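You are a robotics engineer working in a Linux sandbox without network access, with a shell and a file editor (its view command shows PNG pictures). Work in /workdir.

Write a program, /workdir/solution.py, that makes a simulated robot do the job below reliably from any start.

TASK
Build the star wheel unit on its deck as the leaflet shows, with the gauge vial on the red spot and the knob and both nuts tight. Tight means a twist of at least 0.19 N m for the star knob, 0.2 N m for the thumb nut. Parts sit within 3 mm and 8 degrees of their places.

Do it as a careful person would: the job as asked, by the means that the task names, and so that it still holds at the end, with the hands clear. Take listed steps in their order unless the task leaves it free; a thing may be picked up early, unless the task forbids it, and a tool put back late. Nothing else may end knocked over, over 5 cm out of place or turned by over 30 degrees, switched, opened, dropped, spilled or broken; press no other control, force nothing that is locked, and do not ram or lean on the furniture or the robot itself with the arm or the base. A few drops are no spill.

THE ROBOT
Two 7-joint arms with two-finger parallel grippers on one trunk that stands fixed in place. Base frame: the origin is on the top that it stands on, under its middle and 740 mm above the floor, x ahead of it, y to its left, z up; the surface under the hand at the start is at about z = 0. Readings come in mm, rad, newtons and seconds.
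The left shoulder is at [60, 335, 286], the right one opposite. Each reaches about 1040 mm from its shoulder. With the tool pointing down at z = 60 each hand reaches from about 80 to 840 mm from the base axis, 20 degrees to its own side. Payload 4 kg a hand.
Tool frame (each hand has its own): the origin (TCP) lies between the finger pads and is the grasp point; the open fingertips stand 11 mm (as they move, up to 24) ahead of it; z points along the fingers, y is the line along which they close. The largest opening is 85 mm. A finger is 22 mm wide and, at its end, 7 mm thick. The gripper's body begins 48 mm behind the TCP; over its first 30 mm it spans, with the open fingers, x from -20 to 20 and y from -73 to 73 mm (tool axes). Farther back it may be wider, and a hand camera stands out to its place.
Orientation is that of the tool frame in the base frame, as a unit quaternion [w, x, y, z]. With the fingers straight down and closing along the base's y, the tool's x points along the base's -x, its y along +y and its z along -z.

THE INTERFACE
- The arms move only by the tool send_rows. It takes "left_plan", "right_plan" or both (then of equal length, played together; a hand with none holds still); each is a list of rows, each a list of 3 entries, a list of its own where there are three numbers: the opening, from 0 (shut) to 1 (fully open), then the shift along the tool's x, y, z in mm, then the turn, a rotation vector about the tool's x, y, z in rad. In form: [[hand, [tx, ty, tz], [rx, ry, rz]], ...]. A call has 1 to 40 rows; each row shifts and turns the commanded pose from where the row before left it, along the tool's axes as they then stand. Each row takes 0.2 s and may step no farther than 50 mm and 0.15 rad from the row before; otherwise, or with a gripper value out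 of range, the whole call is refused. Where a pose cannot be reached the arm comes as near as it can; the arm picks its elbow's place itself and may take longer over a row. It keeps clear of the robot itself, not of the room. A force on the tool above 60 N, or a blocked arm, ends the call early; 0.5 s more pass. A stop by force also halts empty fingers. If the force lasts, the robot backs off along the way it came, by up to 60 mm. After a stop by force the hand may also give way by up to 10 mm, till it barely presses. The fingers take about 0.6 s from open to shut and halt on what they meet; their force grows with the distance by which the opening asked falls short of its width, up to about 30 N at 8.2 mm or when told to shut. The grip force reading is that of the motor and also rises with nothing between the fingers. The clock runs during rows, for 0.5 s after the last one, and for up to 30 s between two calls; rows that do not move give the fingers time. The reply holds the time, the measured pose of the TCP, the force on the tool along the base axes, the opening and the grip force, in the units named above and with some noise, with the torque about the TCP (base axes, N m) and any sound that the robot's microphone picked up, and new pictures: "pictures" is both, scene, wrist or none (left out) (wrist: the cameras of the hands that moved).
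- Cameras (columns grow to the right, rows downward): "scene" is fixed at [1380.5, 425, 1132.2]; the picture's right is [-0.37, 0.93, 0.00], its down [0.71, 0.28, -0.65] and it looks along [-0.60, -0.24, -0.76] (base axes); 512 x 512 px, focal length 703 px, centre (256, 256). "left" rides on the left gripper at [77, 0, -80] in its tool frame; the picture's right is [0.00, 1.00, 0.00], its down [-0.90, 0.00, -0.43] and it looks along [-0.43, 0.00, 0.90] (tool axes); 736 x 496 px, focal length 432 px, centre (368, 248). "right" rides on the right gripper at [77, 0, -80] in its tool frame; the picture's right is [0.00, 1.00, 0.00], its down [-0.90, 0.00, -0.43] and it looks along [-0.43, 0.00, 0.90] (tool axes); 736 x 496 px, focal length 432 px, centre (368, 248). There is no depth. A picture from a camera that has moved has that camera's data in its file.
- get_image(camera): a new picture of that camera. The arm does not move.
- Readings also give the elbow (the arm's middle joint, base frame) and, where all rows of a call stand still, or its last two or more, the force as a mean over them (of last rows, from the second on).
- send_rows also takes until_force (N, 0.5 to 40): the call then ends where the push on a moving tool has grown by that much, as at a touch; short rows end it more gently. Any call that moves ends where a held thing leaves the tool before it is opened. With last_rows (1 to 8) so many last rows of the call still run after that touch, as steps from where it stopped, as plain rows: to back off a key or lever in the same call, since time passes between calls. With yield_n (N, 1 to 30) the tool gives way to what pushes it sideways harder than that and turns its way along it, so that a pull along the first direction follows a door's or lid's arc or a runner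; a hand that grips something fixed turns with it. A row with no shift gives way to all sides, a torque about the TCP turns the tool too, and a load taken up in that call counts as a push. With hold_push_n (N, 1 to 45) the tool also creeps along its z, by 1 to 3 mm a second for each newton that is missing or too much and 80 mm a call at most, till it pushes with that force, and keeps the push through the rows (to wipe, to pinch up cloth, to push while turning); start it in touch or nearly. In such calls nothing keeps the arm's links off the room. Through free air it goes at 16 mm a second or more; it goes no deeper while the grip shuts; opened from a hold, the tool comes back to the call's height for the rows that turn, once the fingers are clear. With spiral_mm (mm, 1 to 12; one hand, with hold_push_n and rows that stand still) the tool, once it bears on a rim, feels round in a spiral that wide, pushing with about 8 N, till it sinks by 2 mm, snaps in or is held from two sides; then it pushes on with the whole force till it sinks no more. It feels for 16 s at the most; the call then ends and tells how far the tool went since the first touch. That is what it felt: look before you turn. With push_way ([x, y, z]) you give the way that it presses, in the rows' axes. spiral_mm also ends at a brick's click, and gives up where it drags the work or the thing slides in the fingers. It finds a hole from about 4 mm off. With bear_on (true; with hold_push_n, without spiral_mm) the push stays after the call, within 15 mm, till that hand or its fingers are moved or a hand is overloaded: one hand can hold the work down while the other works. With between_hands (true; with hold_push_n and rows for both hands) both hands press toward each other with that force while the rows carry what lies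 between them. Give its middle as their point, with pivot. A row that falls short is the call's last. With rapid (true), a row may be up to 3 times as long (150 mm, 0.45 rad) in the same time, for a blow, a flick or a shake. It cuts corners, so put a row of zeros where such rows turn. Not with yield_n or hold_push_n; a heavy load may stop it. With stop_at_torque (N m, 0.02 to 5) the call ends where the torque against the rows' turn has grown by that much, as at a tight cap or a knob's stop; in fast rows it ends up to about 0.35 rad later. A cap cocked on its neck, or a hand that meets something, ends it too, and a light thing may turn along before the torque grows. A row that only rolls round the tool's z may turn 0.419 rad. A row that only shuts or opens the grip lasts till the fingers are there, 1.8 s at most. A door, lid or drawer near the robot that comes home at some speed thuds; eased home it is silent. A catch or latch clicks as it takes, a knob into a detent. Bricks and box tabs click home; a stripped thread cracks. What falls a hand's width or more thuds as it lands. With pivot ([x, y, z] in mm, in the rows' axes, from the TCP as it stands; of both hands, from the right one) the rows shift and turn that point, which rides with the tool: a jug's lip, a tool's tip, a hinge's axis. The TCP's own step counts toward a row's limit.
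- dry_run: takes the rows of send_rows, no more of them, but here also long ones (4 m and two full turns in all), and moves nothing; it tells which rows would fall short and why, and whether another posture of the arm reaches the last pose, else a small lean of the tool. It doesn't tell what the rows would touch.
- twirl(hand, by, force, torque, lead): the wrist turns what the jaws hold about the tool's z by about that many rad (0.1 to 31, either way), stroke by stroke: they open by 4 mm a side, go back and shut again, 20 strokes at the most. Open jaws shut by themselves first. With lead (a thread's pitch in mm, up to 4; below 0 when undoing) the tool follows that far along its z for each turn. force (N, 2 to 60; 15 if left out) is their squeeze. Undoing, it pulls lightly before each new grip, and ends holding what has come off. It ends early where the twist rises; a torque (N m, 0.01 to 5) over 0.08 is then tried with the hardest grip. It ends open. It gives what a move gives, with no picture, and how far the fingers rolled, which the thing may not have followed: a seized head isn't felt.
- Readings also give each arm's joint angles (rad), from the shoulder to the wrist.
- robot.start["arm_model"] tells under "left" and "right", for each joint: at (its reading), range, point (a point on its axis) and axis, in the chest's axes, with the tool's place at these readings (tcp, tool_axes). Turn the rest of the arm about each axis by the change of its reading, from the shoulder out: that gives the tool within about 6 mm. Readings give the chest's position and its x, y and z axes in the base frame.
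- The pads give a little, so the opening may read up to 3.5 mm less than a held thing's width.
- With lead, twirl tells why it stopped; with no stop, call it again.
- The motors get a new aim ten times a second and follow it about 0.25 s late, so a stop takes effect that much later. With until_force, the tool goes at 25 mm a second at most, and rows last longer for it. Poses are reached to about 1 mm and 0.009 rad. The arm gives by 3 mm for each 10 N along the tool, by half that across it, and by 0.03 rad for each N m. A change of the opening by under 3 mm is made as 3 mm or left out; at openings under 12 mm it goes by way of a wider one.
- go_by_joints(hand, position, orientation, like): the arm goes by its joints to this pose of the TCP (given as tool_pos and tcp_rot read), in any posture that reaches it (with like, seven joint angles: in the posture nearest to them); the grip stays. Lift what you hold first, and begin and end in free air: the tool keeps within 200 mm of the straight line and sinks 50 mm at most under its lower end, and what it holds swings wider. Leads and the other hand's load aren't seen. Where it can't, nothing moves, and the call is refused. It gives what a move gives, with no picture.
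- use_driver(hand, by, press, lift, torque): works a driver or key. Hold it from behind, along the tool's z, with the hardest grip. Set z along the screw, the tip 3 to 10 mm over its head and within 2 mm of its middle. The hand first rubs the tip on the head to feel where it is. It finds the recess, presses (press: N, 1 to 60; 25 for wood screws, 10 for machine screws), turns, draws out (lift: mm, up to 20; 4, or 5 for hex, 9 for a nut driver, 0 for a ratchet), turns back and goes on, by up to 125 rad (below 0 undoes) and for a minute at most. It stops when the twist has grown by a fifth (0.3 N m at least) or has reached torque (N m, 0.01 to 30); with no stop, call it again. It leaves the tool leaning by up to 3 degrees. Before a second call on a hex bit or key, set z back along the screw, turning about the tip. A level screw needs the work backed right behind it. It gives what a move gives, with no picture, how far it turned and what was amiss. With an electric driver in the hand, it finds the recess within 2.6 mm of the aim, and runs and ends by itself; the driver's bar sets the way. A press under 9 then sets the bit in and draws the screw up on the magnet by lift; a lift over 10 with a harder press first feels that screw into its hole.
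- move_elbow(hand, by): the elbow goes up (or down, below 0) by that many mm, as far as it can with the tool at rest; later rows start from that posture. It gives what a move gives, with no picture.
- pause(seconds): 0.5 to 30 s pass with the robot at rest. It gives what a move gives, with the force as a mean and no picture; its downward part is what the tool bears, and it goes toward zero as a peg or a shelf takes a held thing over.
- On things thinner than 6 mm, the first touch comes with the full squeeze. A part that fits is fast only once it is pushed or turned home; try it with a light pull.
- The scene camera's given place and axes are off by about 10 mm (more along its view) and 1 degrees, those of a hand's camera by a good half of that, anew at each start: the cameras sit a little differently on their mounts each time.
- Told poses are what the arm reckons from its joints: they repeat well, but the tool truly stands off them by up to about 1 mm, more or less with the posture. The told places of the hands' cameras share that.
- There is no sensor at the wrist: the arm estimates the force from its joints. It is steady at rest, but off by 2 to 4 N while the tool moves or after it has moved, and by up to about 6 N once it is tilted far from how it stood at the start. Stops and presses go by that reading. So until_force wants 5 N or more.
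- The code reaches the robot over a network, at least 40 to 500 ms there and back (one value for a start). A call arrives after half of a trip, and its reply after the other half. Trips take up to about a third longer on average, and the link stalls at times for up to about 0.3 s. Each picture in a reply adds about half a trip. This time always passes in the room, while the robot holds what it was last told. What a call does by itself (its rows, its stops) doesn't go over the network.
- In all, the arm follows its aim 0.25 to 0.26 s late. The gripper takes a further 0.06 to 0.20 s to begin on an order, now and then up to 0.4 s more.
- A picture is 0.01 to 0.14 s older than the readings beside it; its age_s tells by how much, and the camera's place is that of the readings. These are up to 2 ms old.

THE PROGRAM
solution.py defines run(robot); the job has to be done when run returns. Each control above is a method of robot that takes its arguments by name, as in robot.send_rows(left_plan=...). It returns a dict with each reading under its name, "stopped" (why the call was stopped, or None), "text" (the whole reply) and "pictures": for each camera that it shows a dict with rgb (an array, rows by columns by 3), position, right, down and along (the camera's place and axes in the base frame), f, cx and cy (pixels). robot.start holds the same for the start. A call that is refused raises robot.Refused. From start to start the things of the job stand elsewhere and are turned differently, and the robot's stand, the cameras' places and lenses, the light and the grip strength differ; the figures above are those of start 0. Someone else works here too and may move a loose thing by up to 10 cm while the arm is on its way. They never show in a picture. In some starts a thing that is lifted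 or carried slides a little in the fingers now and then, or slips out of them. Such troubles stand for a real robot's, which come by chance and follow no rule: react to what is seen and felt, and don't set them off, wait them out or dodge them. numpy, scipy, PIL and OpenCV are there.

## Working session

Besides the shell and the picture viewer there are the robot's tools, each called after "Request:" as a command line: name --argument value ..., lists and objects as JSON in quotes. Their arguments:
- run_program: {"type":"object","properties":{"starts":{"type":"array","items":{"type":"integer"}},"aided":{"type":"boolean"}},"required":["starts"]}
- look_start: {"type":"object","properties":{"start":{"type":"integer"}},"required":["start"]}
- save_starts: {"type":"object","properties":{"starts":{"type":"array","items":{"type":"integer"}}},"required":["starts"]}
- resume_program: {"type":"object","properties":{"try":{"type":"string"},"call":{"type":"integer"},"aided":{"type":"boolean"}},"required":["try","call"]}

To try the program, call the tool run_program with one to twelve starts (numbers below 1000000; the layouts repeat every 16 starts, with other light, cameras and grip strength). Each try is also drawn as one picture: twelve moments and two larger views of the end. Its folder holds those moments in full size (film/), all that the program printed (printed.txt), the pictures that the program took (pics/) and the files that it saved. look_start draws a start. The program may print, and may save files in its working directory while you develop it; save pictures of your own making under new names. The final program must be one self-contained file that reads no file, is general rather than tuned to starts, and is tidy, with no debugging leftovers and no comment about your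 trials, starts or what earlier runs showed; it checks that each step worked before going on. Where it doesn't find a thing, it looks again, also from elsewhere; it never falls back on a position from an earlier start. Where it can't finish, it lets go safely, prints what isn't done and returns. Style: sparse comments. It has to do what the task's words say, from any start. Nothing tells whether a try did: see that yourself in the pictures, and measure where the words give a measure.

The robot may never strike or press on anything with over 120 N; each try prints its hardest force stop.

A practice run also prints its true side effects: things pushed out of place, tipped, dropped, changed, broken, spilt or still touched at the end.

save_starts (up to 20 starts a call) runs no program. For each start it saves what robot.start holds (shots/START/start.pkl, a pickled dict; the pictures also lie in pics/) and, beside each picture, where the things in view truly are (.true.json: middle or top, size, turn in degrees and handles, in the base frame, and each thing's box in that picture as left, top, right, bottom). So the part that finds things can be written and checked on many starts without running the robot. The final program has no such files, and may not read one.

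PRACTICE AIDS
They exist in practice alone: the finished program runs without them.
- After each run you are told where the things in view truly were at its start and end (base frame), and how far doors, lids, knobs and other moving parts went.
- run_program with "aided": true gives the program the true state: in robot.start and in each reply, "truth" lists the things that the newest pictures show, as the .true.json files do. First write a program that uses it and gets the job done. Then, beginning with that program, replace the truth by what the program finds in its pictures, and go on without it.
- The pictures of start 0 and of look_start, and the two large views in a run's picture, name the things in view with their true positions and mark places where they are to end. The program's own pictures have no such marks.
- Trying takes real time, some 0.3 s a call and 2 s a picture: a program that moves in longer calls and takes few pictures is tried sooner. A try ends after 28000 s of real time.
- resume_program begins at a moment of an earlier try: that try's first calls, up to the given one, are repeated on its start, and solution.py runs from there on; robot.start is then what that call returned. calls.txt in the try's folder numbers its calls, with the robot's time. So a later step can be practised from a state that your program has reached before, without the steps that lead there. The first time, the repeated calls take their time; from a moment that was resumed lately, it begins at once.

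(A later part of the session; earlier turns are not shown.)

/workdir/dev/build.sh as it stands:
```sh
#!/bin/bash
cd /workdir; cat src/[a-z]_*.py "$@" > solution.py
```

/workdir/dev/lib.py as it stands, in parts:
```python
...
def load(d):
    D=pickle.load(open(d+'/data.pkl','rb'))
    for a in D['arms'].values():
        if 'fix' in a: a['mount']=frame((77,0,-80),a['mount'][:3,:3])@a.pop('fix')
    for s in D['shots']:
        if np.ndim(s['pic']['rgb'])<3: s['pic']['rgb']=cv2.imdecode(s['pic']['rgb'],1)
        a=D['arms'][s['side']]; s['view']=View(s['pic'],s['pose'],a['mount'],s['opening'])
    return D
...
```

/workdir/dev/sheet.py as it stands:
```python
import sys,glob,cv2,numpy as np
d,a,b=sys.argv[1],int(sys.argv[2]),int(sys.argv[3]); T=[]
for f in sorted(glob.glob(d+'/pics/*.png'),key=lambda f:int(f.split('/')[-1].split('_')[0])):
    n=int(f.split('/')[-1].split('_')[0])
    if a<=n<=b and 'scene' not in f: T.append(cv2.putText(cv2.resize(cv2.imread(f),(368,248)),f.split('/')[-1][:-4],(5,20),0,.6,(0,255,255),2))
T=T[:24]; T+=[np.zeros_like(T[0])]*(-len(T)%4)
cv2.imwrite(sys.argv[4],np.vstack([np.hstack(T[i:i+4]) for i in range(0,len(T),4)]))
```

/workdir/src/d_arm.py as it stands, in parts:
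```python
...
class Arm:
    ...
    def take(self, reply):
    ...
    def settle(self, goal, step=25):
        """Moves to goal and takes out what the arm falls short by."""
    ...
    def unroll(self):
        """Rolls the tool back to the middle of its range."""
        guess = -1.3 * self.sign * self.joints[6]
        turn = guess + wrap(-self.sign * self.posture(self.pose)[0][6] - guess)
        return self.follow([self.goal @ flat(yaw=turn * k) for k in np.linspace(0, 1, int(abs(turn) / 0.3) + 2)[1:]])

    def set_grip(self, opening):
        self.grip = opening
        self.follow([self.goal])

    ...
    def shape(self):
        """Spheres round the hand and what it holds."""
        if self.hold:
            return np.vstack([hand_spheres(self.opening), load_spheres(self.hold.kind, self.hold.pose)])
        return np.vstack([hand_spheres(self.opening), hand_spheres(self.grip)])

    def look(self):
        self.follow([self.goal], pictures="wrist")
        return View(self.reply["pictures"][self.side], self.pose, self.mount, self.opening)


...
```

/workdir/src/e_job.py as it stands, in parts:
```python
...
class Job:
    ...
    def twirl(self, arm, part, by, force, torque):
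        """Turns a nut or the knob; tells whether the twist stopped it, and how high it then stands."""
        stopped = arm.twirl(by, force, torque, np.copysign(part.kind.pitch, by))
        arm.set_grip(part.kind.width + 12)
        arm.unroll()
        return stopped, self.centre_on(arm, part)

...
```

```bash
cd /workdir; python dev/sheet.py runs/052_start179 350 573 /tmp/m.png; python - <<'E'
import json,glob,numpy as np
for f in sorted(glob.glob('/workdir/runs/052_start179/pics/*_left.json')):
    n=int(f.split('/')[-1][:3])
    if 350<=n<=573:
        p=json.load(open(f)); print(n,p['position'],np.round(p['right'],2))
E
grep -h 'twirl' runs/03[56]*/log.txt | awk '$4==6||$4==1.5{print $4,$6,$7,$8}' | sort | awk '{k=$1" strokes "$3" "$4; n[k]++; if($2>m[k])m[k]=$2} END{for(k in n)print k,n[k],"max rolled",m[k]}' | sort
```

```text
350 [203.3, 19.3, 152.2] [-0.49 -0.87 -0.  ]
361 [202.9, 19.5, 116.7] [-0.49 -0.87  0.  ]
364 [493.5, 36.3, 186.6] [-0.5  -0.86  0.01]
376 [490.3, 30.8, 169.5] [-0.57 -0.82 -0.  ]
385 [488.2, 27.8, 167.5] [-0.59 -0.81 -0.01]
394 [490.7, 28.1, 163.5] [-0.58 -0.81 -0.01]
399 [490.2, 29.4, 163.4] [-0.58 -0.82  0.  ]
408 [490.5, 28.5, 163.0] [-0.58 -0.81 -0.  ]
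415 [491.4, 29.0, 162.7] [-0.58 -0.82 -0.  ]
424 [491.4, 30.1, 162.8] [-0.56 -0.83 -0.  ]
432 [486.4, 28.9, 164.0] [-0.58 -0.82 -0.  ]
441 [491.2, 31.1, 162.3] [-0.57 -0.82  0.  ]
448 [489.2, 29.6, 163.4] [-0.58 -0.82  0.  ]
457 [491.6, 30.9, 162.8] [-0.56 -0.83  0.01]
465 [494.9, 34.3, 201.8] [-0.5  -0.87 -0.01]
477 [490.9, 30.8, 164.0] [-0.57 -0.82  0.01]
485 [491.0, 29.8, 163.3] [-0.57 -0.82 -0.  ]
493 [579.3, -218.1, 153.5] [-0.72 -0.69  0.01]
497 [577.1, -219.4, 151.3] [-0.73 -0.68 -0.  ]
508 [577.2, -219.6, 116.4] [-0.73 -0.69 -0.01]
512 [638.9, 33.6, 185.6] [-0.5  -0.86 -0.01]
522 [641.0, 37.6, 168.6] [-0.46 -0.89 -0.01]
530 [639.7, 38.4, 166.5] [-0.46 -0.89 -0.01]
538 [641.8, 41.5, 162.1] [-0.44 -0.9   0.01]
543 [642.2, 39.9, 162.9] [-0.44 -0.9   0.  ]
551 [642.5, 38.9, 163.1] [-0.45 -0.89  0.01]
557 [494.5, 34.8, 202.4] [-0.5  -0.86 -0.  ]
568 [490.0, 29.4, 163.5] [-0.58 -0.81  0.  ]
573 [490.7, 29.4, 162.7] [-0.58 -0.82  0.01]
1.5 strokes 2 True 38 max rolled 0.681
1.5 strokes 4 True 2 max rolled 1.169
6 strokes 2 True 13 max rolled 0.192
6 strokes 3 False 13 max rolled 6.004
6 strokes 4 False 1 max rolled 6.004
6 strokes 4 True 2 max rolled 3.665
6 strokes 5 False 8 max rolled 6.004
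6 strokes 5 True 1 max rolled 4.119
6 strokes 6 False 2 max rolled 6.004
```

View /tmp/m.png

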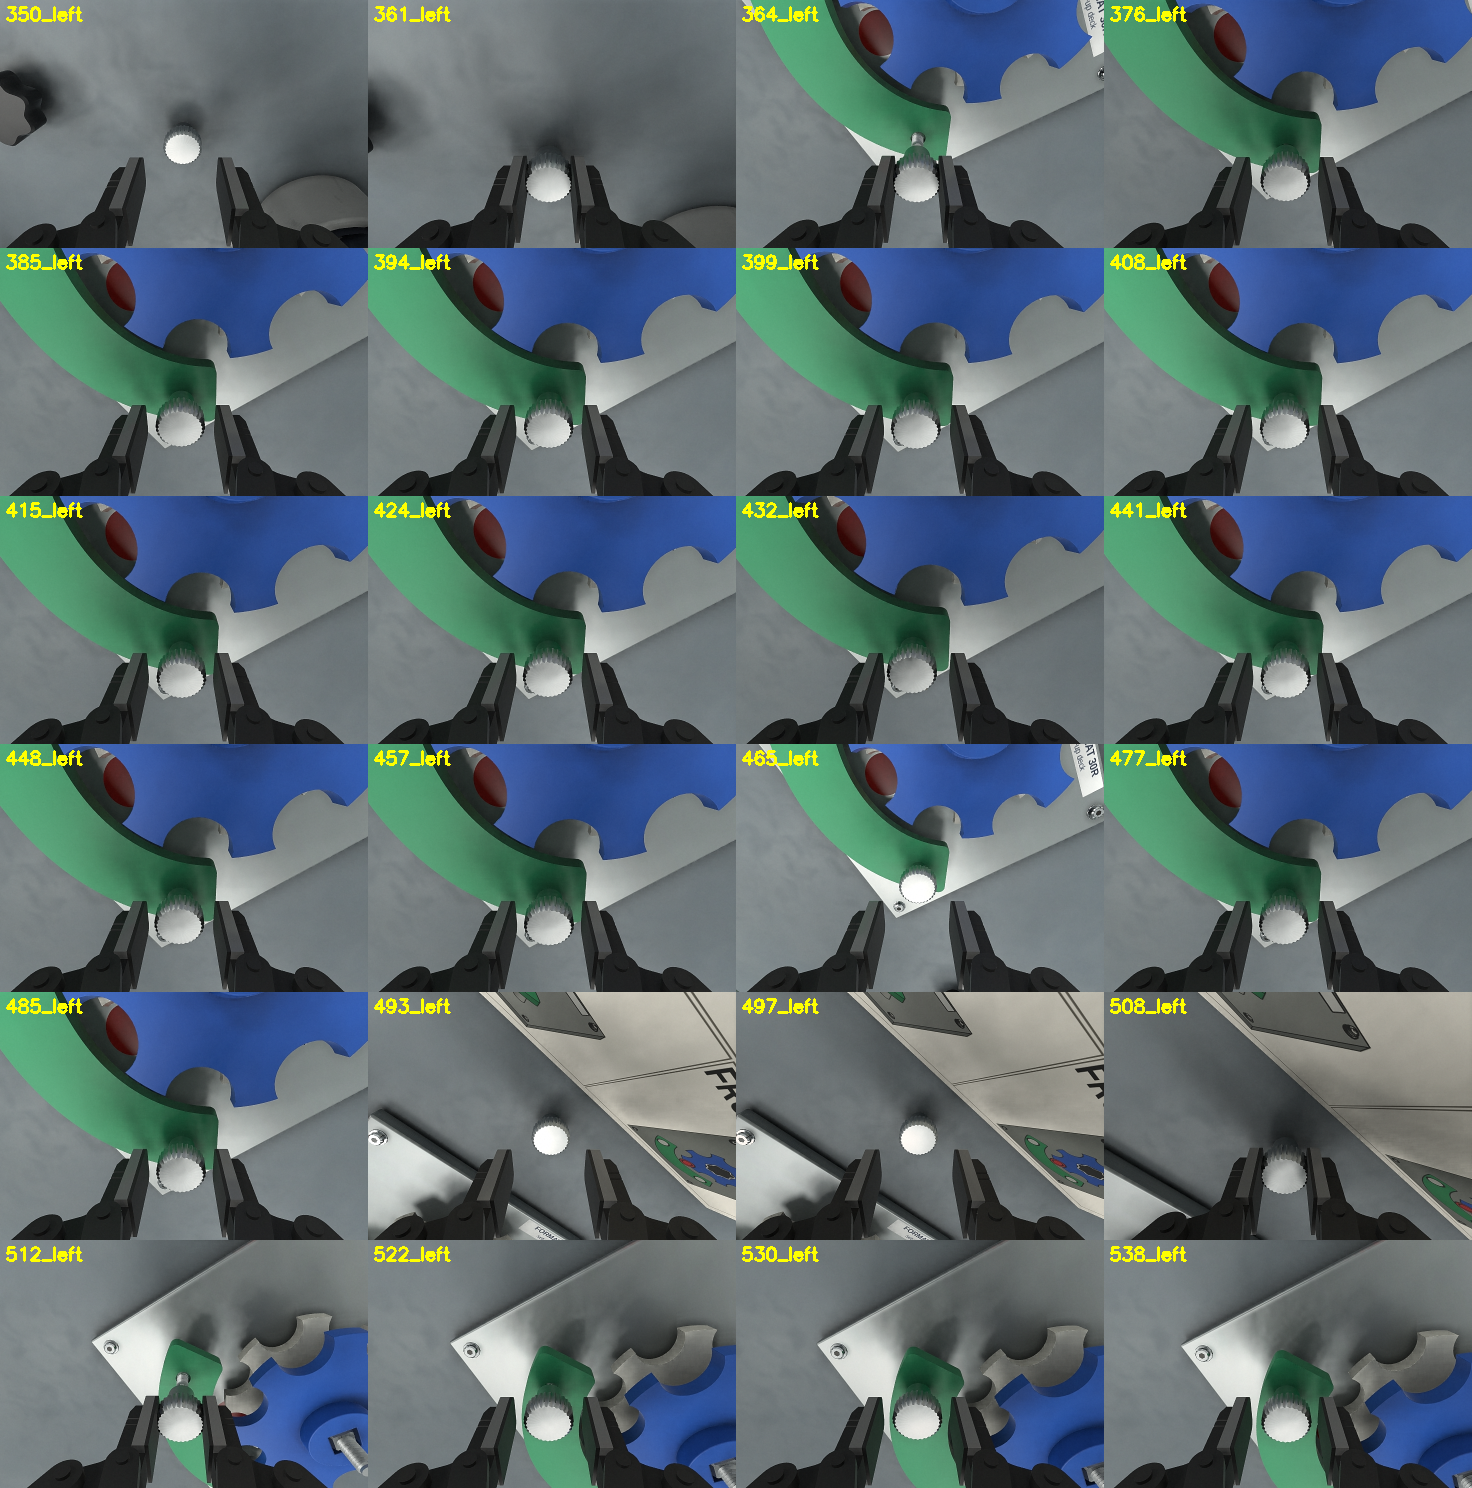

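```bash
cd /workdir; sed -n '345,362p' runs/052_start179/calls.txt | tr '\n' ';'; cat > dev/x_nut.py <<'E'

def run(robot):
    D=__import__('pickle').load(open('/workdir/runs/040_start139/data.pkl','rb'))
    r=robot.pause(seconds=.5); st=robot.start; robot.start=D['start']
    arm=Arm(robot,'left'); arm.take(r); arm.goal=home=arm.pose; arm.grip=arm.opening
    print(home[:3,3],arm.opening)
    arm.set_grip(0); print('grip',arm.reply['left_grasp_force'],arm.opening); arm.set_grip(36.5)
    def tw(by,f,t):
        s=arm.twirl(by,f,t,1.25); r=arm.reply
        extra={k:v for k,v in r.items() if not k.startswith(('left','right','chest')) and k not in('text','truth','pictures')}
        arm.set_grip(36.5); arm.unroll(); arm.settle(home); arm.look()
        print(by,f,t,s,extra,[(q['centre'],q['yaw']) for q in arm.reply['truth'] if q['name']=='thumb nut'][:2])
    for k in range(4):
        tw(6,60,.5); tw(1.5,20,.24)
    for t in (.12,.16,.2,.22,.24,.26,.28,.3,.35): tw(1.5,20,t)
E
dev/build.sh dev/x_nut.py
```

```text
345 641.7 s send_rows;346 642.5 s send_rows;347 711.9 s twirl;348 712.7 s send_rows;349 714.5 s send_rows;350 715.3 s send_rows;351 716.2 s send_rows;352 739.6 s twirl;353 740.4 s send_rows;354 743.2 s send_rows;355 744.0 s send_rows;356 744.9 s send_rows;357 745.6 s send_rows;358 746.4 s send_rows;359 747.2 s send_rows;360 763.0 s twirl;361 763.7 s send_rows;362 765.6 s send_rows;
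```

Request:
resume_program --try "052_start179" --call 351 --aided true

```text
start 179: the program ran to its end; ended at 1075 s after 125 calls; force stops 0; side effects: none; picture: runs/053_start179/film.png
truly, at the start (base frame, mm): bronze collar middle [418.0, 202.0, 5.0], turned -160.0 degrees; white star wheel middle [677.0, 221.0, 11.0], turned -179.0 degrees; black spacer middle [495.0, 187.0, 7.0], turned -74.0 degrees; blue star wheel middle [837.0, 33.0, 11.0], turned -123.0 degrees; curved guide middle [178.0, -41.0, 6.0], turned -16.0 degrees; red gauge vial middle [664.0, -31.0, 39.0], turned -27.0 degrees; clamp disc middle [273.0, -254.0, 5.0], turned 15.0 degrees; steel sleeve middle [326.0, -78.0, 11.0], turned -109.0 degrees; steel sleeve middle [340.0, 150.0, 11.0], turned 178.0 degrees; thumb nut middle [524.0, -162.0, 13.0], turned -143.0 degrees; thumb nut middle [136.0, 58.0, 13.0], turned -54.0 degrees; leaflet middle [571.0, -294.0, 133.0], turned -180.0 degrees
truly, at the end (base frame, mm): white star wheel middle [500.0, 0.0, 33.0], turned 180.0 degrees; blue star wheel middle [500.0, 0.0, 69.0], turned -180.0 degrees; curved guide middle [500.0, 82.0, 40.0], turned 180.0 degrees; red gauge vial middle [664.0, -31.0, 39.0], turned -27.0 degrees; clamp disc middle [273.0, -254.0, 5.0], turned 15.0 degrees; star knob middle [215.0, 145.0, 14.0], turned -9.0 degrees; thumb nut middle [524.0, -162.0, 13.0], turned -143.0 degrees; thumb nut middle [428.0, 75.0, 59.0], turned -82.0 degrees; leaflet middle [571.0, -294.0, 133.0], turned -180.0 degrees
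), ([428.0, 75.0, 59.0], -77.0)]
1.5 20 0.24 False {'stopped': None, 'time_s': 814.5, 'fingers rolled': 1.501, 'strokes': 2} [([524.0, -162.0, 13.0], -143.0), ([428.0, 75.0, 59.0], -77.0)]
6 60 0.5 False {'stopped': None, 'time_s': 846.0, 'fingers rolled': 6.004, 'strokes': 3} [([524.0, -162.0, 13.0], -143.0), ([428.0, 75.0, 59.0], -79.0)]
1.5 20 0.24 False {'stopped': None, 'time_s': 868.6, 'fingers rolled': 1.501, 'strokes': 3} [([524.0, -162.0, 13.0], -143.0), ([428.0, 75.0, 59.0], -79.0)]
6 60 0.5 False {'stopped': None, 'time_s': 901.8, 'fingers rolled': 6.004, 'strokes': 3} [([524.0, -162.0, 13.0], -143.0), ([428.0, 75.0, 59.0], -80.0)]
1.5 20 0.24 True {'stopped': 'the twist at the wrist rose to the torque asked for', 'time_s': 928.9, 'fingers rolled': 1.047, 'strokes': 4} [([524.0, -162.0, 13.0], -143.0), ([428.0, 75.0, 59.0], -80.0)]
1.5 20 0.12 True {'stopped': 'the twist at the wrist rose to the torque asked for', 'time_s': 946.1, 'fingers rolled': 0.0, 'strokes': 2} [([524.0, -162.0, 13.0], -143.0), ([428.0, 75.0, 59.0], -80.0)]
1.5 20 0.16 True {'stopped': 'the twist at the wrist rose to the torque asked for', 'time_s': 961.5, 'fingers rolled': 0.035, 'strokes': 2} [([524.0, -162.0, 13.0], -143.0), ([428.0, 75.0, 59.0], -81.0)]
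1.5 20 0.2 True {'stopped': 'the twist at the wrist rose to the torque asked for', 'time_s': 975.4, 'fingers rolled': 0.035, 'strokes': 2} [([524.0, -162.0, 13.0], -143.0), ([428.0, 75.0, 59.0], -81.0)]
1.5 20 0.22 True {'stopped': 'the twist at the wrist rose to the torque asked for', 'time_s': 992.3, 'fingers rolled': 0.017, 'strokes': 2} [([524.0, -162.0, 13.0], -143.0), ([428.0, 75.0, 59.0], -81.0)]
1.5 20 0.24 False {'stopped': None, 'time_s': 1006.3, 'fingers rolled': 1.501, 'strokes': 2} [([524.0, -162.0, 13.0], -143.0), ([428.0, 75.0, 59.0], -81.0)]
1.5 20 0.26 True {'stopped': 'the twist at the wrist rose to the torque asked for', 'time_s': 1024.3, 'fingers rolled': 0.017, 'strokes': 2} [([524.0, -162.0, 13.0], -143.0), ([428.0, 75.0, 59.0], -81.0)]
1.5 20 0.28 False {'stopped': None, 'time_s': 1036.8, 'fingers rolled': 1.501, 'strokes': 2} [([524.0, -162.0, 13.0], -143.0), ([428.0, 75.0, 59.0], -81.0)]
1.5 20 0.3 False {'stopped': None, 'time_s': 1052.6, 'fingers rolled': 1.501, 'strokes': 2} [([524.0, -162.0, 13.0], -143.0), ([428.0, 75.0, 59.0], -82.0)]
1.5 20 0.35 False {'stopped': None, 'time_s': 1068.6, 'fingers rolled': 1.501, 'strokes': 2} [([524.0, -162.0, 13.0], -143.0), ([428.0, 75.0, 59.0], -82.0)]
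```

```bash
cd /workdir; cp /tmp/solution_v9.py solution.py; head -5 runs/053_start179/printed.txt | cut -c1-250; for f in runs/0[2-5]*/log.txt; do g=$(grep -E 'fetch.*(nut|collar)' $f | grep -o 'grip [0-9]*' | head -1); [ -n "$g" ] && echo "$g $(dirname $f | cut -c6-) $(grep -E 'twirl (6|1.5) ' $f | awk '{printf "%s:%s ",$4,substr($8,1,1)}')"; done | sort -k2 -n | awk 'NF>3' | cut -c1-170
```

```text
[428.3  74.6  83.6] 37.2
grip 22.0 24.8
6 60 0.5 False {'stopped': None, 'time_s': 745.9, 'fingers rolled': 6.004, 'strokes': 3} [([524.0, -162.0, 13.0], -143.0), ([428.0, 75.0, 59.0], -74.0)]
1.5 20 0.24 False {'stopped': None, 'time_s': 768.1, 'fingers rolled': 1.501, 'strokes': 3} [([524.0, -162.0, 13.0], -143.0), ([428.0, 75.0, 59.0], -75.0)]
6 60 0.5 False {'stopped': None, 'time_s': 799.0, 'fingers rolled': 6.004, 'strokes': 3} [([524.0, -162.0, 13.0], -143.0), ([428.0, 75.0, 59.0], -77.0)]
grip 23 023_start63 6:F 1.5:F 6:F 1.5:T 6:F 1.5:T 6:F 1.5:T 6:T 1.5:T 
grip 24 040_start139 6:F 1.5:F 6:F 1.5:T 6:F 1.5:T 6:F 1.5:T 6:T 1.5:T 
grip 25 033_start106 6:F 1.5:T 
grip 26 027_start77 6:F 1.5:T 6:F 1.5:F 6:F 1.5:T 6:F 1.5:T 6:T 1.5:T 
grip 27 035_start120 6:F 1.5:T 6:F 1.5:T 6:F 1.5:T 6:T 1.5:T 
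grip 28 027_start67 6:F 1.5:T 
grip 28 049_start162 6:F 1.5:T 6:F 1.5:T 
grip 30 035_start122 6:F 1.5:T 6:F 1.5:T 6:F 1.5:T 6:T 1.5:T 
grip 30 040_start142 6:F 1.5:T 6:F 1.5:T 6:F 1.5:T 6:T 1.5:T 
grip 31 027_start72 6:F 1.5:T 6:F 1.5:T 6:F 1.5:T 6:T 1.5:T 
grip 32 027_start66 6:F 1.5:T 6:F 1.5:T 6:F 1.5:T 6:T 1.5:T 
grip 32 027_start73 6:F 1.5:T 6:F 1.5:T 6:F 1.5:T 6:T 1.5:T 
grip 32 033_start111 6:F 1.5:T 6:F 1.5:T 6:F 1.5:F 6:F 1.5:T 6:T 1.5:T 
grip 32 036_start129 6:F 1.5:T 6:F 1.5:T 6:F 1.5:T 6:T 1.5:T 
grip 33 035_start125 6:F 1.5:T 6:F 1.5:T 6:F 1.5:T 6:T 1.5:T 
grip 34 036_start131 6:F 1.5:T 6:F 1.5:T 6:F 1.5:T 6:T 1.5:T 
grip 35 033_start104 6:F 1.5:T 6:T 1.5:T 6:F 1.5:T 6:T 1.5:T 
grip 35 035_start124 6:F 1.5:T 6:F 1.5:T 6:F 1.5:T 6:T 1.5:T 
grip 36 033_start105 6:T 1.5:T 6:F 1.5:T 6:T 1.5:T 6:T 1.5:T 
grip 37 035_start121 6:F 1.5:T 6:T 1.5:T 6:F 1.5:T 6:T 1.5:T 
grip 39 036_start128 6:F 1.5:T 6:F 1.5:T 6:T 1.5:T 6:T 1.5:T 
grip 39 036_start130 6:T 1.5:T 6:T 1.5:T 6:F 1.5:T 6:T 1.5:T 
grip 40 023_start51 6:T 1.5:T 
grip 40 035_start123 6:F 1.5:T 6:T 1.5:T 6:T 1.5:T 6:T 1.5:T 
grip 41 027_start68 6:F 1.5:T 6:F 1.5:T 6:F 1.5:T 6:T 1.5:T 
grip 44 049_start171 6:T 1.5:T 6:T 1.5:T 
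```

```bash
cd /workdir; for d in 049_start171 036_start130 040_start139 049_start162; do echo $d; grep -E 'twirl|centre_on.*nut' runs/$d/log.txt | awk '/twirl/{printf "[by %s T%s rolled %s %s] ",$4,$5,$6,$8} /centre_on/{for(i=1;i<=NF;i++) if($i=="yaw") print $(i-3),$(i-1),"yaw",$(i+1)}' | head -16; done
```

```text
049_start171
[by 7 T0.28 rolled 6.999 False] [528.0, 65.0] yaw -88.0
[by 31 T0.28 rolled 16.057 False] [528.0, 62.0] yaw 71.0
[by 31 T0.28 rolled 14.923 True] [528.0, 59.0] yaw -68.0
[by 6 T0.5 rolled 0.506 True] [528.0, 59.0] yaw -77.0
[by 1.5 T0.24 rolled 0.017 True] [528.0, 59.0] yaw -77.0
[by 7 T0.28 rolled 6.999 False] [672.0, 65.0] yaw -147.0
[by 31 T0.28 rolled 15.359 False] [672.0, 62.0] yaw 52.0
[by 31 T0.28 rolled 15.184 False] [672.0, 59.0] yaw -98.0
[by 31 T0.28 rolled 0.367 True] [672.0, 59.0] yaw -123.0
[by 6 T0.5 rolled 0.017 True] [672.0, 59.0] yaw -134.0
[by 1.5 T0.24 rolled 0.035 True] [672.0, 59.0] yaw -134.0
036_start130
[by 7 T0.28 rolled 6.999 False] [528.0, 65.0] yaw -64.0
[by 31 T0.28 rolled 16.057 False] [528.0, 62.0] yaw 94.0
[by 31 T0.28 rolled 14.94 True] [528.0, 59.0] yaw -44.0
[by 6 T0.5 rolled 0.017 True] [528.0, 59.0] yaw -50.0
[by 1.5 T0.24 rolled 0.017 True] [528.0, 59.0] yaw -49.0
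[by 7 T0.28 rolled 6.999 False] [672.0, 65.0] yaw 84.0
[by 31 T0.28 rolled 15.359 False] [672.0, 62.0] yaw -77.0
[by 31 T0.28 rolled 15.184 False] [672.0, 59.0] yaw 134.0
[by 31 T0.28 rolled 0.367 True] [672.0, 59.0] yaw 107.0
[by 6 T0.5 rolled 0.175 True] [672.0, 59.0] yaw 99.0
[by 1.5 T0.24 rolled 0.017 True] [672.0, 59.0] yaw 105.0
[528.0, 59.0] yaw -49.0
[by 6 T0.5 rolled 6.004 False] [528.0, 59.0] yaw -54.0
[by 1.5 T0.24 rolled 0.192 True] [528.0, 59.0] yaw -54.0
[by 7 T0.28 rolled 6.999 False] [by 31 T0.28 rolled 15.533 False] [by 31 T0.28 rolled 14.87 True] [by 6 T0.5 rolled 0.017 True] [by 1.5 T0.24 rolled 0.017 True] 040_start139
[by 7 T0.28 rolled 6.999 False] [528.0, 65.0] yaw -147.0
[by 31 T0.28 rolled 16.057 False] [528.0, 62.0] yaw 13.0
[by 31 T0.28 rolled 14.94 True] [528.0, 59.0] yaw -125.0
[by 6 T0.5 rolled 6.004 False] [528.0, 59.0] yaw -128.0
[by 1.5 T0.24 rolled 1.501 False] [528.0, 59.0] yaw -129.0
[by 6 T0.5 rolled 6.004 False] [528.0, 59.0] yaw -131.0
[by 1.5 T0.24 rolled 0.0 True] [528.0, 59.0] yaw -131.0
[by 7 T0.28 rolled 6.999 False] [672.0, 65.0] yaw -90.0
[by 31 T0.28 rolled 15.359 False] [672.0, 62.0] yaw 109.0
[by 31 T0.28 rolled 15.184 False] [672.0, 59.0] yaw -39.0
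[by 31 T0.28 rolled 0.367 True] [672.0, 59.0] yaw -68.0
[by 6 T0.5 rolled 6.004 False] [672.0, 59.0] yaw -72.0
[by 1.5 T0.24 rolled 0.035 True] [672.0, 59.0] yaw -72.0
[528.0, 59.0] yaw -131.0
[by 6 T0.5 rolled 6.004 False] [528.0, 59.0] yaw -132.0
[by 1.5 T0.24 rolled 0.017 True] [528.0, 59.0] yaw -132.0
049_start162
[by 7 T0.28 rolled 6.999 False] [528.0, 65.0] yaw 84.0
[by 31 T0.28 rolled 16.057 False] [528.0, 62.0] yaw -117.0
[by 31 T0.28 rolled 14.94 True] [528.0, 59.0] yaw 106.0
[by 6 T0.5 rolled 6.004 False] [528.0, 59.0] yaw 102.0
[by 1.5 T0.24 rolled 0.035 True] [528.0, 59.0] yaw 102.0
[by 7 T0.28 rolled 6.999 False] [672.0, 65.0] yaw -64.0
[by 31 T0.28 rolled 15.359 False] [672.0, 62.0] yaw 134.0
[by 31 T0.28 rolled 15.184 False] [672.0, 59.0] yaw -13.0
[by 31 T0.28 rolled 0.367 True] [672.0, 59.0] yaw -41.0
[by 6 T0.5 rolled 6.004 False] [672.0, 59.0] yaw -46.0
[by 1.5 T0.24 rolled 0.035 True] [672.0, 59.0] yaw -46.0
```

```bash
cd /workdir; dev/build.sh; md5sum solution.py /tmp/solution_v9.py runs/052_start172/solution.py
```

```text
87b94d83cdf49da95a34957c90cc0e7f  solution.py
87b94d83cdf49da95a34957c90cc0e7f  /tmp/solution_v9.py
87b94d83cdf49da95a34957c90cc0e7f  runs/052_start172/solution.py
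```

Request:
run_program --starts '[180,181,182,183,184,185,186,187]'

```text
start 180: the program ran to its end; ended at 1561 s after 554 calls; force stops 0; side effects: none; picture: runs/054_start180/film.png
truly, at the start (base frame, mm): bronze collar middle [381.0, 201.0, 5.0], turned -42.0 degrees; white star wheel middle [620.0, 290.0, 11.0], turned 88.0 degrees; black spacer middle [409.0, -123.0, 7.0], turned -19.0 degrees; blue star wheel middle [792.0, 6.0, 11.0], turned 148.0 degrees; curved guide middle [158.0, -111.0, 6.0], turned 63.0 degrees; red gauge vial middle [884.0, -138.0, 39.0], turned -5.0 degrees; clamp disc middle [488.0, 185.0, 5.0], turned -140.0 degrees; steel sleeve middle [274.0, -11.0, 11.0], turned -98.0 degrees; steel sleeve middle [406.0, -52.0, 11.0], turned 167.0 degrees; star knob middle [334.0, -39.0, 14.0], turned -135.0 degrees; thumb nut middle [318.0, 120.0, 13.0], turned 75.0 degrees; thumb nut middle [220.0, 86.0, 13.0], turned 100.0 degrees; leaflet middle [550.0, -289.0, 133.0], turned -180.0 degrees
truly, at the end (base frame, mm): white star wheel middle [550.0, 0.0, 33.0], turned 89.0 degrees; blue star wheel middle [550.0, 0.0, 69.0], turned 89.0 degrees; curved guide middle [550.0, 82.0, 40.0], turned 180.0 degrees; red gauge vial middle [551.0, 65.0, 51.0], turned 85.0 degrees; clamp disc middle [549.0, 0.0, 85.0], turned -137.0 degrees; star knob middle [550.0, 0.0, 105.0], turned -133.0 degrees; thumb nut middle [478.0, 75.0, 59.0], turned 52.0 degrees; thumb nut middle [622.0, 75.0, 59.0], turned 95.0 degrees; leaflet middle [550.0, -289.0, 133.0], turned -180.0 degrees
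The star wheel unit is built.

start 181: the program ran to its end; ended at 1715 s after 624 calls; force stops 0; side effects: none; picture: runs/054_start181/film.png
truly, at the start (base frame, mm): bronze collar middle [543.0, 192.0, 5.0], turned -91.0 degrees; white star wheel middle [759.0, 212.0, 11.0], turned 101.0 degrees; black spacer middle [361.0, 77.0, 7.0], turned 37.0 degrees; blue star wheel middle [847.0, -35.0, 11.0], turned 42.0 degrees; curved guide middle [294.0, -131.0, 6.0], turned 164.0 degrees; red gauge vial middle [880.0, 223.0, 39.0], turned -100.0 degrees; clamp disc middle [372.0, -330.0, 5.0], turned -20.0 degrees; steel sleeve middle [304.0, 51.0, 11.0], turned 163.0 degrees; steel sleeve middle [309.0, 223.0, 11.0], turned -15.0 degrees; star knob middle [463.0, 244.0, 14.0], turned -96.0 degrees; thumb nut middle [428.0, 64.0, 13.0], turned -10.0 degrees; thumb nut middle [168.0, -35.0, 13.0], turned -110.0 degrees; leaflet middle [684.0, -243.0, 133.0], turned -179.0 degrees
truly, at the end (base frame, mm): white star wheel middle [600.0, 0.0, 33.0], turned 90.0 degrees; blue star wheel middle [600.0, 0.0, 69.0], turned 0.0 degrees; curved guide middle [600.0, 82.0, 40.0], turned 180.0 degrees; red gauge vial middle [599.0, 65.0, 51.0], turned -168.0 degrees; clamp disc middle [599.0, 0.0, 85.0], turned 15.0 degrees; star knob middle [600.0, 0.0, 105.0], turned -117.0 degrees; thumb nut middle [528.0, 75.0, 59.0], turned -26.0 degrees; thumb nut middle [672.0, 75.0, 59.0], turned -72.0 degrees; leaflet middle [684.0, -243.0, 133.0], turned -179.0 degrees
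Trying again: the black spacer was missed
The star wheel unit is built.

start 182: the program ran to its end; ended at 1874 s after 682 calls; force stops 0; side effects: none; picture: runs/054_start182/film.png
truly, at the start (base frame, mm): bronze collar middle [558.0, 293.0, 5.0], turned 82.0 degrees; white star wheel middle [802.0, 176.0, 11.0], turned 2.0 degrees; black spacer middle [408.0, -71.0, 7.0], turned -7.0 degrees; blue star wheel middle [825.0, -87.0, 11.0], turned 153.0 degrees; curved guide middle [259.0, -142.0, 6.0], turned 119.0 degrees; red gauge vial middle [973.0, -215.0, 39.0], turned -5.0 degrees; clamp disc middle [401.0, 49.0, 5.0], turned -88.0 degrees; steel sleeve middle [258.0, 123.0, 11.0], turned 152.0 degrees; steel sleeve middle [303.0, 62.0, 11.0], turned 136.0 degrees; star knob middle [419.0, 206.0, 14.0], turned 16.0 degrees; thumb nut middle [474.0, -168.0, 13.0], turned 75.0 degrees; thumb nut middle [162.0, 2.0, 13.0], turned 128.0 degrees; leaflet middle [678.0, -313.0, 133.0], turned -180.0 degrees
truly, at the end (base frame, mm): white star wheel middle [600.0, 0.0, 33.0], turned 0.0 degrees; blue star wheel middle [600.0, 0.0, 69.0], turned -180.0 degrees; curved guide middle [600.0, 82.0, 40.0], turned 180.0 degrees; red gauge vial middle [600.0, 63.0, 51.0], turned -42.0 degrees; clamp disc middle [599.0, 1.0, 85.0], turned -79.0 degrees; star knob middle [600.0, 0.0, 105.0], turned -168.0 degrees; thumb nut middle [672.0, 75.0, 59.0], turned 68.0 degrees; thumb nut middle [528.0, 75.0, 59.0], turned 138.0 degrees; leaflet middle [678.0, -313.0, 133.0], turned -180.0 degrees
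Trying again: the black spacer is not where it was
The star wheel unit is built.

start 183: the program ran to its end; ended at 1534 s after 612 calls; force stops 0; side effects: none; picture: runs/054_start183/film.png
truly, at the start (base frame, mm): bronze collar middle [572.0, 184.0, 5.0], turned 92.0 degrees; white star wheel middle [827.0, 129.0, 11.0], turned 9.0 degrees; black spacer middle [408.0, 27.0, 7.0], turned -74.0 degrees; blue star wheel middle [916.0, -48.0, 11.0], turned -179.0 degrees; curved guide middle [298.0, -135.0, 6.0], turned 168.0 degrees; red gauge vial middle [762.0, -125.0, 39.0], turned -113.0 degrees; clamp disc middle [608.0, -143.0, 5.0], turned 78.0 degrees; steel sleeve middle [660.0, 173.0, 11.0], turned 162.0 degrees; steel sleeve middle [275.0, 7.0, 11.0], turned 35.0 degrees; star knob middle [208.0, 43.0, 14.0], turned -58.0 degrees; thumb nut middle [347.0, -17.0, 13.0], turned -74.0 degrees; thumb nut middle [455.0, 197.0, 13.0], turned 103.0 degrees; leaflet middle [651.0, -298.0, 133.0], turned 179.0 degrees
truly, at the end (base frame, mm): white star wheel middle [600.0, 0.0, 33.0], turned 0.0 degrees; blue star wheel middle [600.0, 0.0, 69.0], turned -89.0 degrees; curved guide middle [600.0, 82.0, 40.0], turned 180.0 degrees; red gauge vial middle [599.0, 64.0, 51.0], turned -66.0 degrees; clamp disc middle [599.0, 0.0, 85.0], turned 88.0 degrees; star knob middle [600.0, 0.0, 105.0], turned -16.0 degrees; thumb nut middle [528.0, 75.0, 59.0], turned -76.0 degrees; thumb nut middle [672.0, 75.0, 59.0], turned 70.0 degrees; leaflet middle [651.0, -298.0, 133.0], turned 179.0 degrees
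Trying again: the bronze collar is not where it was
The star wheel unit is built.

start 184: the program ran to its end; ended at 1630 s after 587 calls; force stops 0; side effects: none; picture: runs/054_start184/film.png
truly, at the start (base frame, mm): bronze collar middle [489.0, -21.0, 5.0], turned 163.0 degrees; white star wheel middle [215.0, 317.0, 11.0], turned 121.0 degrees; black spacer middle [370.0, -334.0, 7.0], turned -146.0 degrees; blue star wheel middle [412.0, 277.0, 11.0], turned 93.0 degrees; curved guide middle [236.0, -259.0, 6.0], turned 88.0 degrees; red gauge vial middle [404.0, 466.0, 39.0], turned 75.0 degrees; clamp disc middle [446.0, -138.0, 5.0], turned 4.0 degrees; steel sleeve middle [224.0, -120.0, 11.0], turned -179.0 degrees; steel sleeve middle [307.0, -139.0, 11.0], turned 16.0 degrees; star knob middle [450.0, -270.0, 14.0], turned -117.0 degrees; thumb nut middle [366.0, -188.0, 13.0], turned 116.0 degrees; thumb nut middle [572.0, -282.0, 13.0], turned -104.0 degrees; leaflet middle [639.0, 50.0, 133.0], turned -90.0 degrees
truly, at the end (base frame, mm): white star wheel middle [350.0, 50.0, 33.0], turned 0.0 degrees; blue star wheel middle [350.0, 50.0, 69.0], turned 91.0 degrees; curved guide middle [268.0, 50.0, 40.0], turned -90.0 degrees; red gauge vial middle [287.0, 50.0, 51.0], turned 9.0 degrees; clamp disc middle [350.0, 50.0, 85.0], turned 9.0 degrees; steel sleeve middle [275.0, 122.0, 23.0], turned -154.0 degrees; steel sleeve middle [275.0, -22.0, 23.0], turned -26.0 degrees; star knob middle [350.0, 50.0, 105.0], turned -52.0 degrees; thumb nut middle [275.0, -22.0, 59.0], turned 91.0 degrees; thumb nut middle [275.0, 122.0, 59.0], turned -71.0 degrees
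The star wheel unit is built.

start 185: the program ran to its end; ended at 1457 s after 572 calls; force stops 0; side effects: none; picture: runs/054_start185/film.png
truly, at the start (base frame, mm): bronze collar middle [274.0, 125.0, 5.0], turned 132.0 degrees; white star wheel middle [706.0, 248.0, 11.0], turned -76.0 degrees; black spacer middle [373.0, 68.0, 7.0], turned -178.0 degrees; blue star wheel middle [842.0, -11.0, 11.0], turned 159.0 degrees; curved guide middle [311.0, -121.0, 6.0], turned 168.0 degrees; red gauge vial middle [979.0, -28.0, 39.0], turned -107.0 degrees; clamp disc middle [358.0, -19.0, 5.0], turned -109.0 degrees; steel sleeve middle [599.0, 216.0, 11.0], turned 12.0 degrees; steel sleeve middle [416.0, 16.0, 11.0], turned 131.0 degrees; star knob middle [268.0, 221.0, 14.0], turned 71.0 degrees; thumb nut middle [276.0, -218.0, 13.0], turned -157.0 degrees; thumb nut middle [522.0, -137.0, 13.0], turned -180.0 degrees; leaflet middle [621.0, -295.0, 133.0], turned -180.0 degrees
truly, at the end (base frame, mm): white star wheel middle [600.0, 0.0, 33.0], turned -90.0 degrees; blue star wheel middle [600.0, 0.0, 69.0], turned 91.0 degrees; curved guide middle [600.0, 82.0, 40.0], turned 180.0 degrees; red gauge vial middle [600.0, 64.0, 51.0], turned -25.0 degrees; clamp disc middle [599.0, 0.0, 85.0], turned -89.0 degrees; steel sleeve middle [528.0, 75.0, 23.0], turned 142.0 degrees; star knob middle [600.0, 0.0, 105.0], turned 46.0 degrees; thumb nut middle [528.0, 75.0, 59.0], turned -146.0 degrees; thumb nut middle [672.0, 75.0, 59.0], turned -175.0 degrees; leaflet middle [621.0, -295.0, 133.0], turned -180.0 degrees
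The star wheel unit is built.

start 186: the program ran to its end; ended at 1692 s after 703 calls; force stops 0; side effects: none; picture: runs/054_start186/film.png
truly, at the start (base frame, mm): bronze collar middle [430.0, -126.0, 5.0], turned 144.0 degrees; white star wheel middle [748.0, 280.0, 11.0], turned 44.0 degrees; black spacer middle [325.0, 124.0, 7.0], turned -174.0 degrees; blue star wheel middle [853.0, -74.0, 11.0], turned -7.0 degrees; curved guide middle [291.0, -231.0, 6.0], turned 101.0 degrees; red gauge vial middle [792.0, 140.0, 39.0], turned -56.0 degrees; clamp disc middle [314.0, -44.0, 5.0], turned -26.0 degrees; steel sleeve middle [244.0, 128.0, 11.0], turned -140.0 degrees; steel sleeve middle [470.0, 281.0, 11.0], turned 27.0 degrees; star knob middle [175.0, 164.0, 14.0], turned -69.0 degrees; thumb nut middle [446.0, 143.0, 13.0], turned 128.0 degrees; thumb nut middle [386.0, 73.0, 13.0], turned 168.0 degrees; leaflet middle [600.0, -288.0, 133.0], turned -180.0 degrees
truly, at the end (base frame, mm): white star wheel middle [600.0, 0.0, 33.0], turned 0.0 degrees; blue star wheel middle [600.0, 0.0, 69.0], turned -90.0 degrees; curved guide middle [600.0, 82.0, 40.0], turned 180.0 degrees; red gauge vial middle [600.0, 65.0, 51.0], turned -71.0 degrees; clamp disc middle [599.0, 0.0, 85.0], turned 0.0 degrees; steel sleeve middle [528.0, 75.0, 23.0], turned 137.0 degrees; star knob middle [600.0, 0.0, 105.0], turned -56.0 degrees; thumb nut middle [672.0, 75.0, 59.0], turned 113.0 degrees; thumb nut middle [528.0, 75.0, 59.0], turned 148.0 degrees; leaflet middle [600.0, -288.0, 133.0], turned -180.0 degrees
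The star wheel unit is built.

start 187: the program ran to its end; ended at 1703 s after 663 calls; force stops 0; side effects: none; picture: runs/054_start187/film.png
truly, at the start (base frame, mm): bronze collar middle [385.0, -1.0, 5.0], turned -92.0 degrees; white star wheel middle [887.0, 180.0, 11.0], turned -44.0 degrees; black spacer middle [528.0, -143.0, 7.0], turned -82.0 degrees; blue star wheel middle [830.0, -85.0, 11.0], turned -57.0 degrees; curved guide middle [224.0, -201.0, 6.0], turned 6.0 degrees; red gauge vial middle [910.0, 40.0, 39.0], turned 45.0 degrees; clamp disc middle [194.0, -4.0, 5.0], turned 140.0 degrees; steel sleeve middle [750.0, 172.0, 11.0], turned -101.0 degrees; steel sleeve middle [231.0, 90.0, 11.0], turned 153.0 degrees; star knob middle [410.0, 145.0, 14.0], turned 162.0 degrees; thumb nut middle [317.0, -85.0, 13.0], turned -78.0 degrees; thumb nut middle [529.0, 174.0, 13.0], turned -124.0 degrees; leaflet middle [587.0, -294.0, 133.0], turned -179.0 degrees
truly, at the end (base frame, mm): white star wheel middle [600.0, 0.0, 33.0], turned 0.0 degrees; blue star wheel middle [600.0, 0.0, 69.0], turned -90.0 degrees; curved guide middle [600.0, 82.0, 40.0], turned 180.0 degrees; red gauge vial middle [601.0, 64.0, 51.0], turned -93.0 degrees; clamp disc middle [600.0, 0.0, 85.0], turned 178.0 degrees; steel sleeve middle [673.0, 75.0, 23.0], turned -139.0 degrees; star knob middle [600.0, 0.0, 105.0], turned 166.0 degrees; thumb nut middle [672.0, 75.0, 59.0], turned -70.0 degrees; thumb nut middle [528.0, 75.0, 59.0], turned -130.0 degrees; leaflet middle [587.0, -294.0, 133.0], turned -179.0 degrees
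Trying again: the white star wheel slipped out of the fingers
Trying again: the blue star wheel slipped out of the fingers
Trying again: the red gauge vial slipped out of the fingers
The star wheel unit is built.
```

```bash
cd /workdir; python dev/sheet.py runs/054_start181 135 235 /tmp/m.png; ls runs/054_start181/film; python - <<'E'
import cv2,glob,numpy as np
T=[]
for d in sorted(glob.glob('/workdir/runs/052_*')+glob.glob('/workdir/runs/054_*')):
    f=sorted(glob.glob(d+'/film/*.png')+glob.glob(d+'/film/*.jpg'))
    f=[x for x in f if cv2.imread(x).shape[:2]==(512,512)]
    im=cv2.resize(cv2.imread(f[-1])[60:460,56:456],(400,400))
    T.append(cv2.putText(im,d[-3:]+' '+f[-1].split('/')[-1],(5,20),0,.55,(0,255,255),2))
cv2.imwrite('/tmp/ends.png',np.vstack([np.hstack(T[i:i+4]) for i in range(0,16,4)]))
E
export OMP_NUM_THREADS=1; python dev/t_spot.py runs/052* > /tmp/a.txt 2>&1 & python dev/t_spot.py runs/054* > /tmp/b.txt 2>&1; wait; cat /tmp/a.txt /tmp/b.txt | cut -c1-130; grep -h 'Trying' runs/05[24]*/printed.txt | sed 's/the [a-z ]* \(slipped\|is not\|was missed\|did not\)/\1/' | sort | uniq -c; grep -c slipped runs/05[24]*/printed.txt | grep -v ':0'
```

```text
00_0s.png
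01_54s.png
02_101s.png
03_146s.png
04_223s.png
05_350s.png
06_495s.png
07_853s.png
08_1008s.png
09_1213s.png
10_1503s.png
11_1715s.png
052_start172 n 1 first: rel [-0.9  -0.14] blue -0.1  last: rel [-0.9  -0.14] blue -0.1 |0.91|
052_start173 n 2 first: rel [-0.19  0.02] blue 0.5  last: rel [-0.42 -0.08] blue 0.4 |0.43|
052_start174 n 1 first: rel [-0.85 -0.7 ] blue -0.1  last: rel [-0.85 -0.7 ] blue -0.1 |1.10|
052_start175 n 2 first: rel [-0.39 -0.16] blue 0.2  last: rel [-0.68 -0.38] blue 0.5 |0.78|
052_start176 n 2 first: rel [-0.68  0.1 ] blue 0.2  last: rel [-1.46 -0.19] blue 0.1 |1.47|
052_start177 n 1 first: rel [-0.75 -0.05] blue -0.1  last: rel [-0.75 -0.05] blue -0.1 |0.76|
052_start178 n 1 first: rel [-0.85  0.33] blue -0.3  last: rel [-0.85  0.33] blue -0.3 |0.91|
052_start179 n 1 first: rel [-1.03  0.81] blue 0.3  last: rel [-1.03  0.81] blue 0.3 |1.31|
054_start180 n 1 first: rel [ 0.6  -0.82] blue -0.9  last: rel [ 0.6  -0.82] blue -0.9 |1.02|
054_start181 n 1 first: rel [0.51 0.78] blue 0.0  last: rel [0.51 0.78] blue 0.0 |0.93|
054_start183 n 1 first: rel [-0.2   1.04] blue 0.5  last: rel [-0.2   1.04] blue 0.5 |1.06|
054_start184 n 1 first: rel [-0.78  0.24] blue 0.6  last: rel [-0.78  0.24] blue 0.6 |0.82|
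054_start185 n 7 first: rel [-0.5   0.61] blue 0.6  last: rel [-0.72  0.39] blue 0.5 |0.82|
054_start186 n 7 first: rel [ 0.68 -0.2 ] blue -0.0  last: rel [ 0.55 -0.64] blue -0.2 |0.84|
054_start187 n 1 first: rel [-0.13 -0.52] blue 0.4  last: rel [-0.13 -0.52] blue 0.4 |0.54|
      1 Trying again: did not get tight
      4 Trying again: is not where it was
      7 Trying again: slipped out of the fingers
      1 Trying again: was missed
runs/052_start173/printed.txt:1
runs/052_start177/printed.txt:3
runs/054_start187/printed.txt:3Traceback (most recent call last):
  File "<stdin>", line 6, in <module>
IndexError: list index out of range
```

View /tmp/m.png

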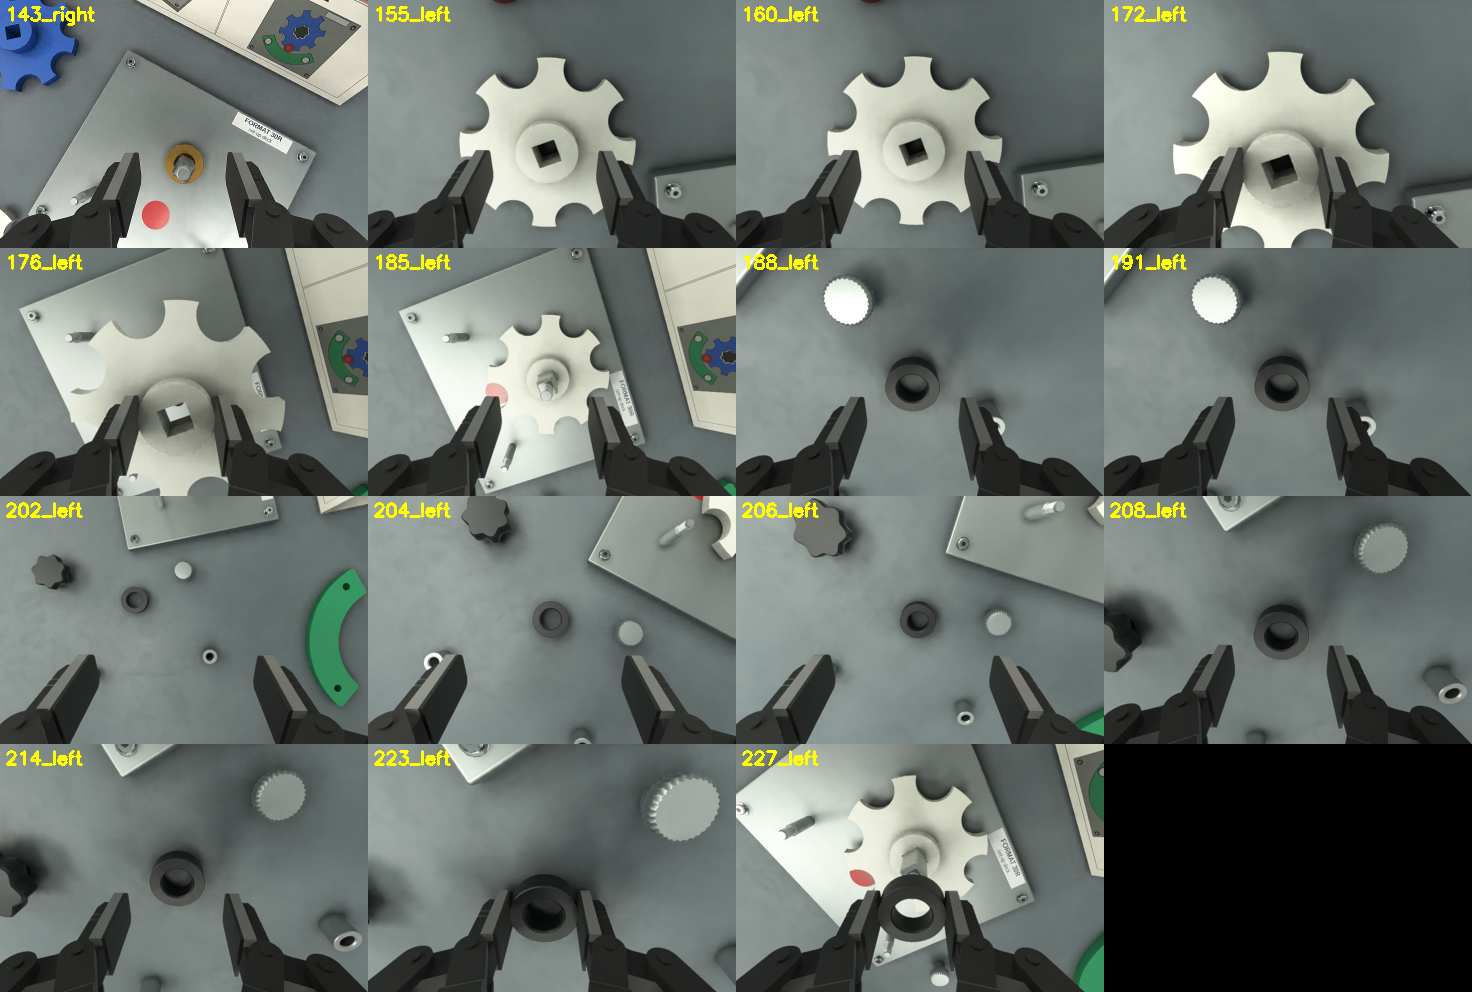

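View /tmp/ends.png

```text
The path /tmp/ends.png does not exist. Please provide a valid path.
```

```bash
cd /workdir; python - <<'E'
import cv2,glob,numpy as np
T=[]
for d in sorted(glob.glob('/workdir/runs/052_*')+glob.glob('/workdir/runs/054_*')):
    f=sorted(glob.glob(d+'/film/*.png'))[-1]; im=cv2.imread(f)
    T.append(cv2.putText(cv2.resize(im,(400,400),interpolation=cv2.INTER_AREA),d[-3:],(5,20),0,.7,(0,255,255),2))
print(im.shape)
cv2.imwrite('/tmp/ends.png',np.vstack([np.hstack(T[i:i+4]) for i in range(0,16,4)]))
E
md5sum solution.py runs/054_start187/solution.py; awk 'length>120' solution.py | wc -l; grep -n -i -E 'truth|open\(|pickle|debug|todo|start [0-9]|trial' solution.py; grep -n 'print(' solution.py; grep -n '^import\|^from' solution.py
```

```text
(400, 640, 3)
87b94d83cdf49da95a34957c90cc0e7f  solution.py
87b94d83cdf49da95a34957c90cc0e7f  runs/054_start187/solution.py
0
1968:                print("Trying again:", trouble)
2006:        print("Stopped:", trouble)
2011:    print("Not done: " + ", ".join(left) if left else "The star wheel unit is built.")
5:from contextlib import suppress
6:from dataclasses import dataclass, replace
7:from itertools import permutations
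9:import cv2
10:import numpy as np
11:from scipy.optimize import least_squares
12:from scipy.spatial.transform import Rotation
```

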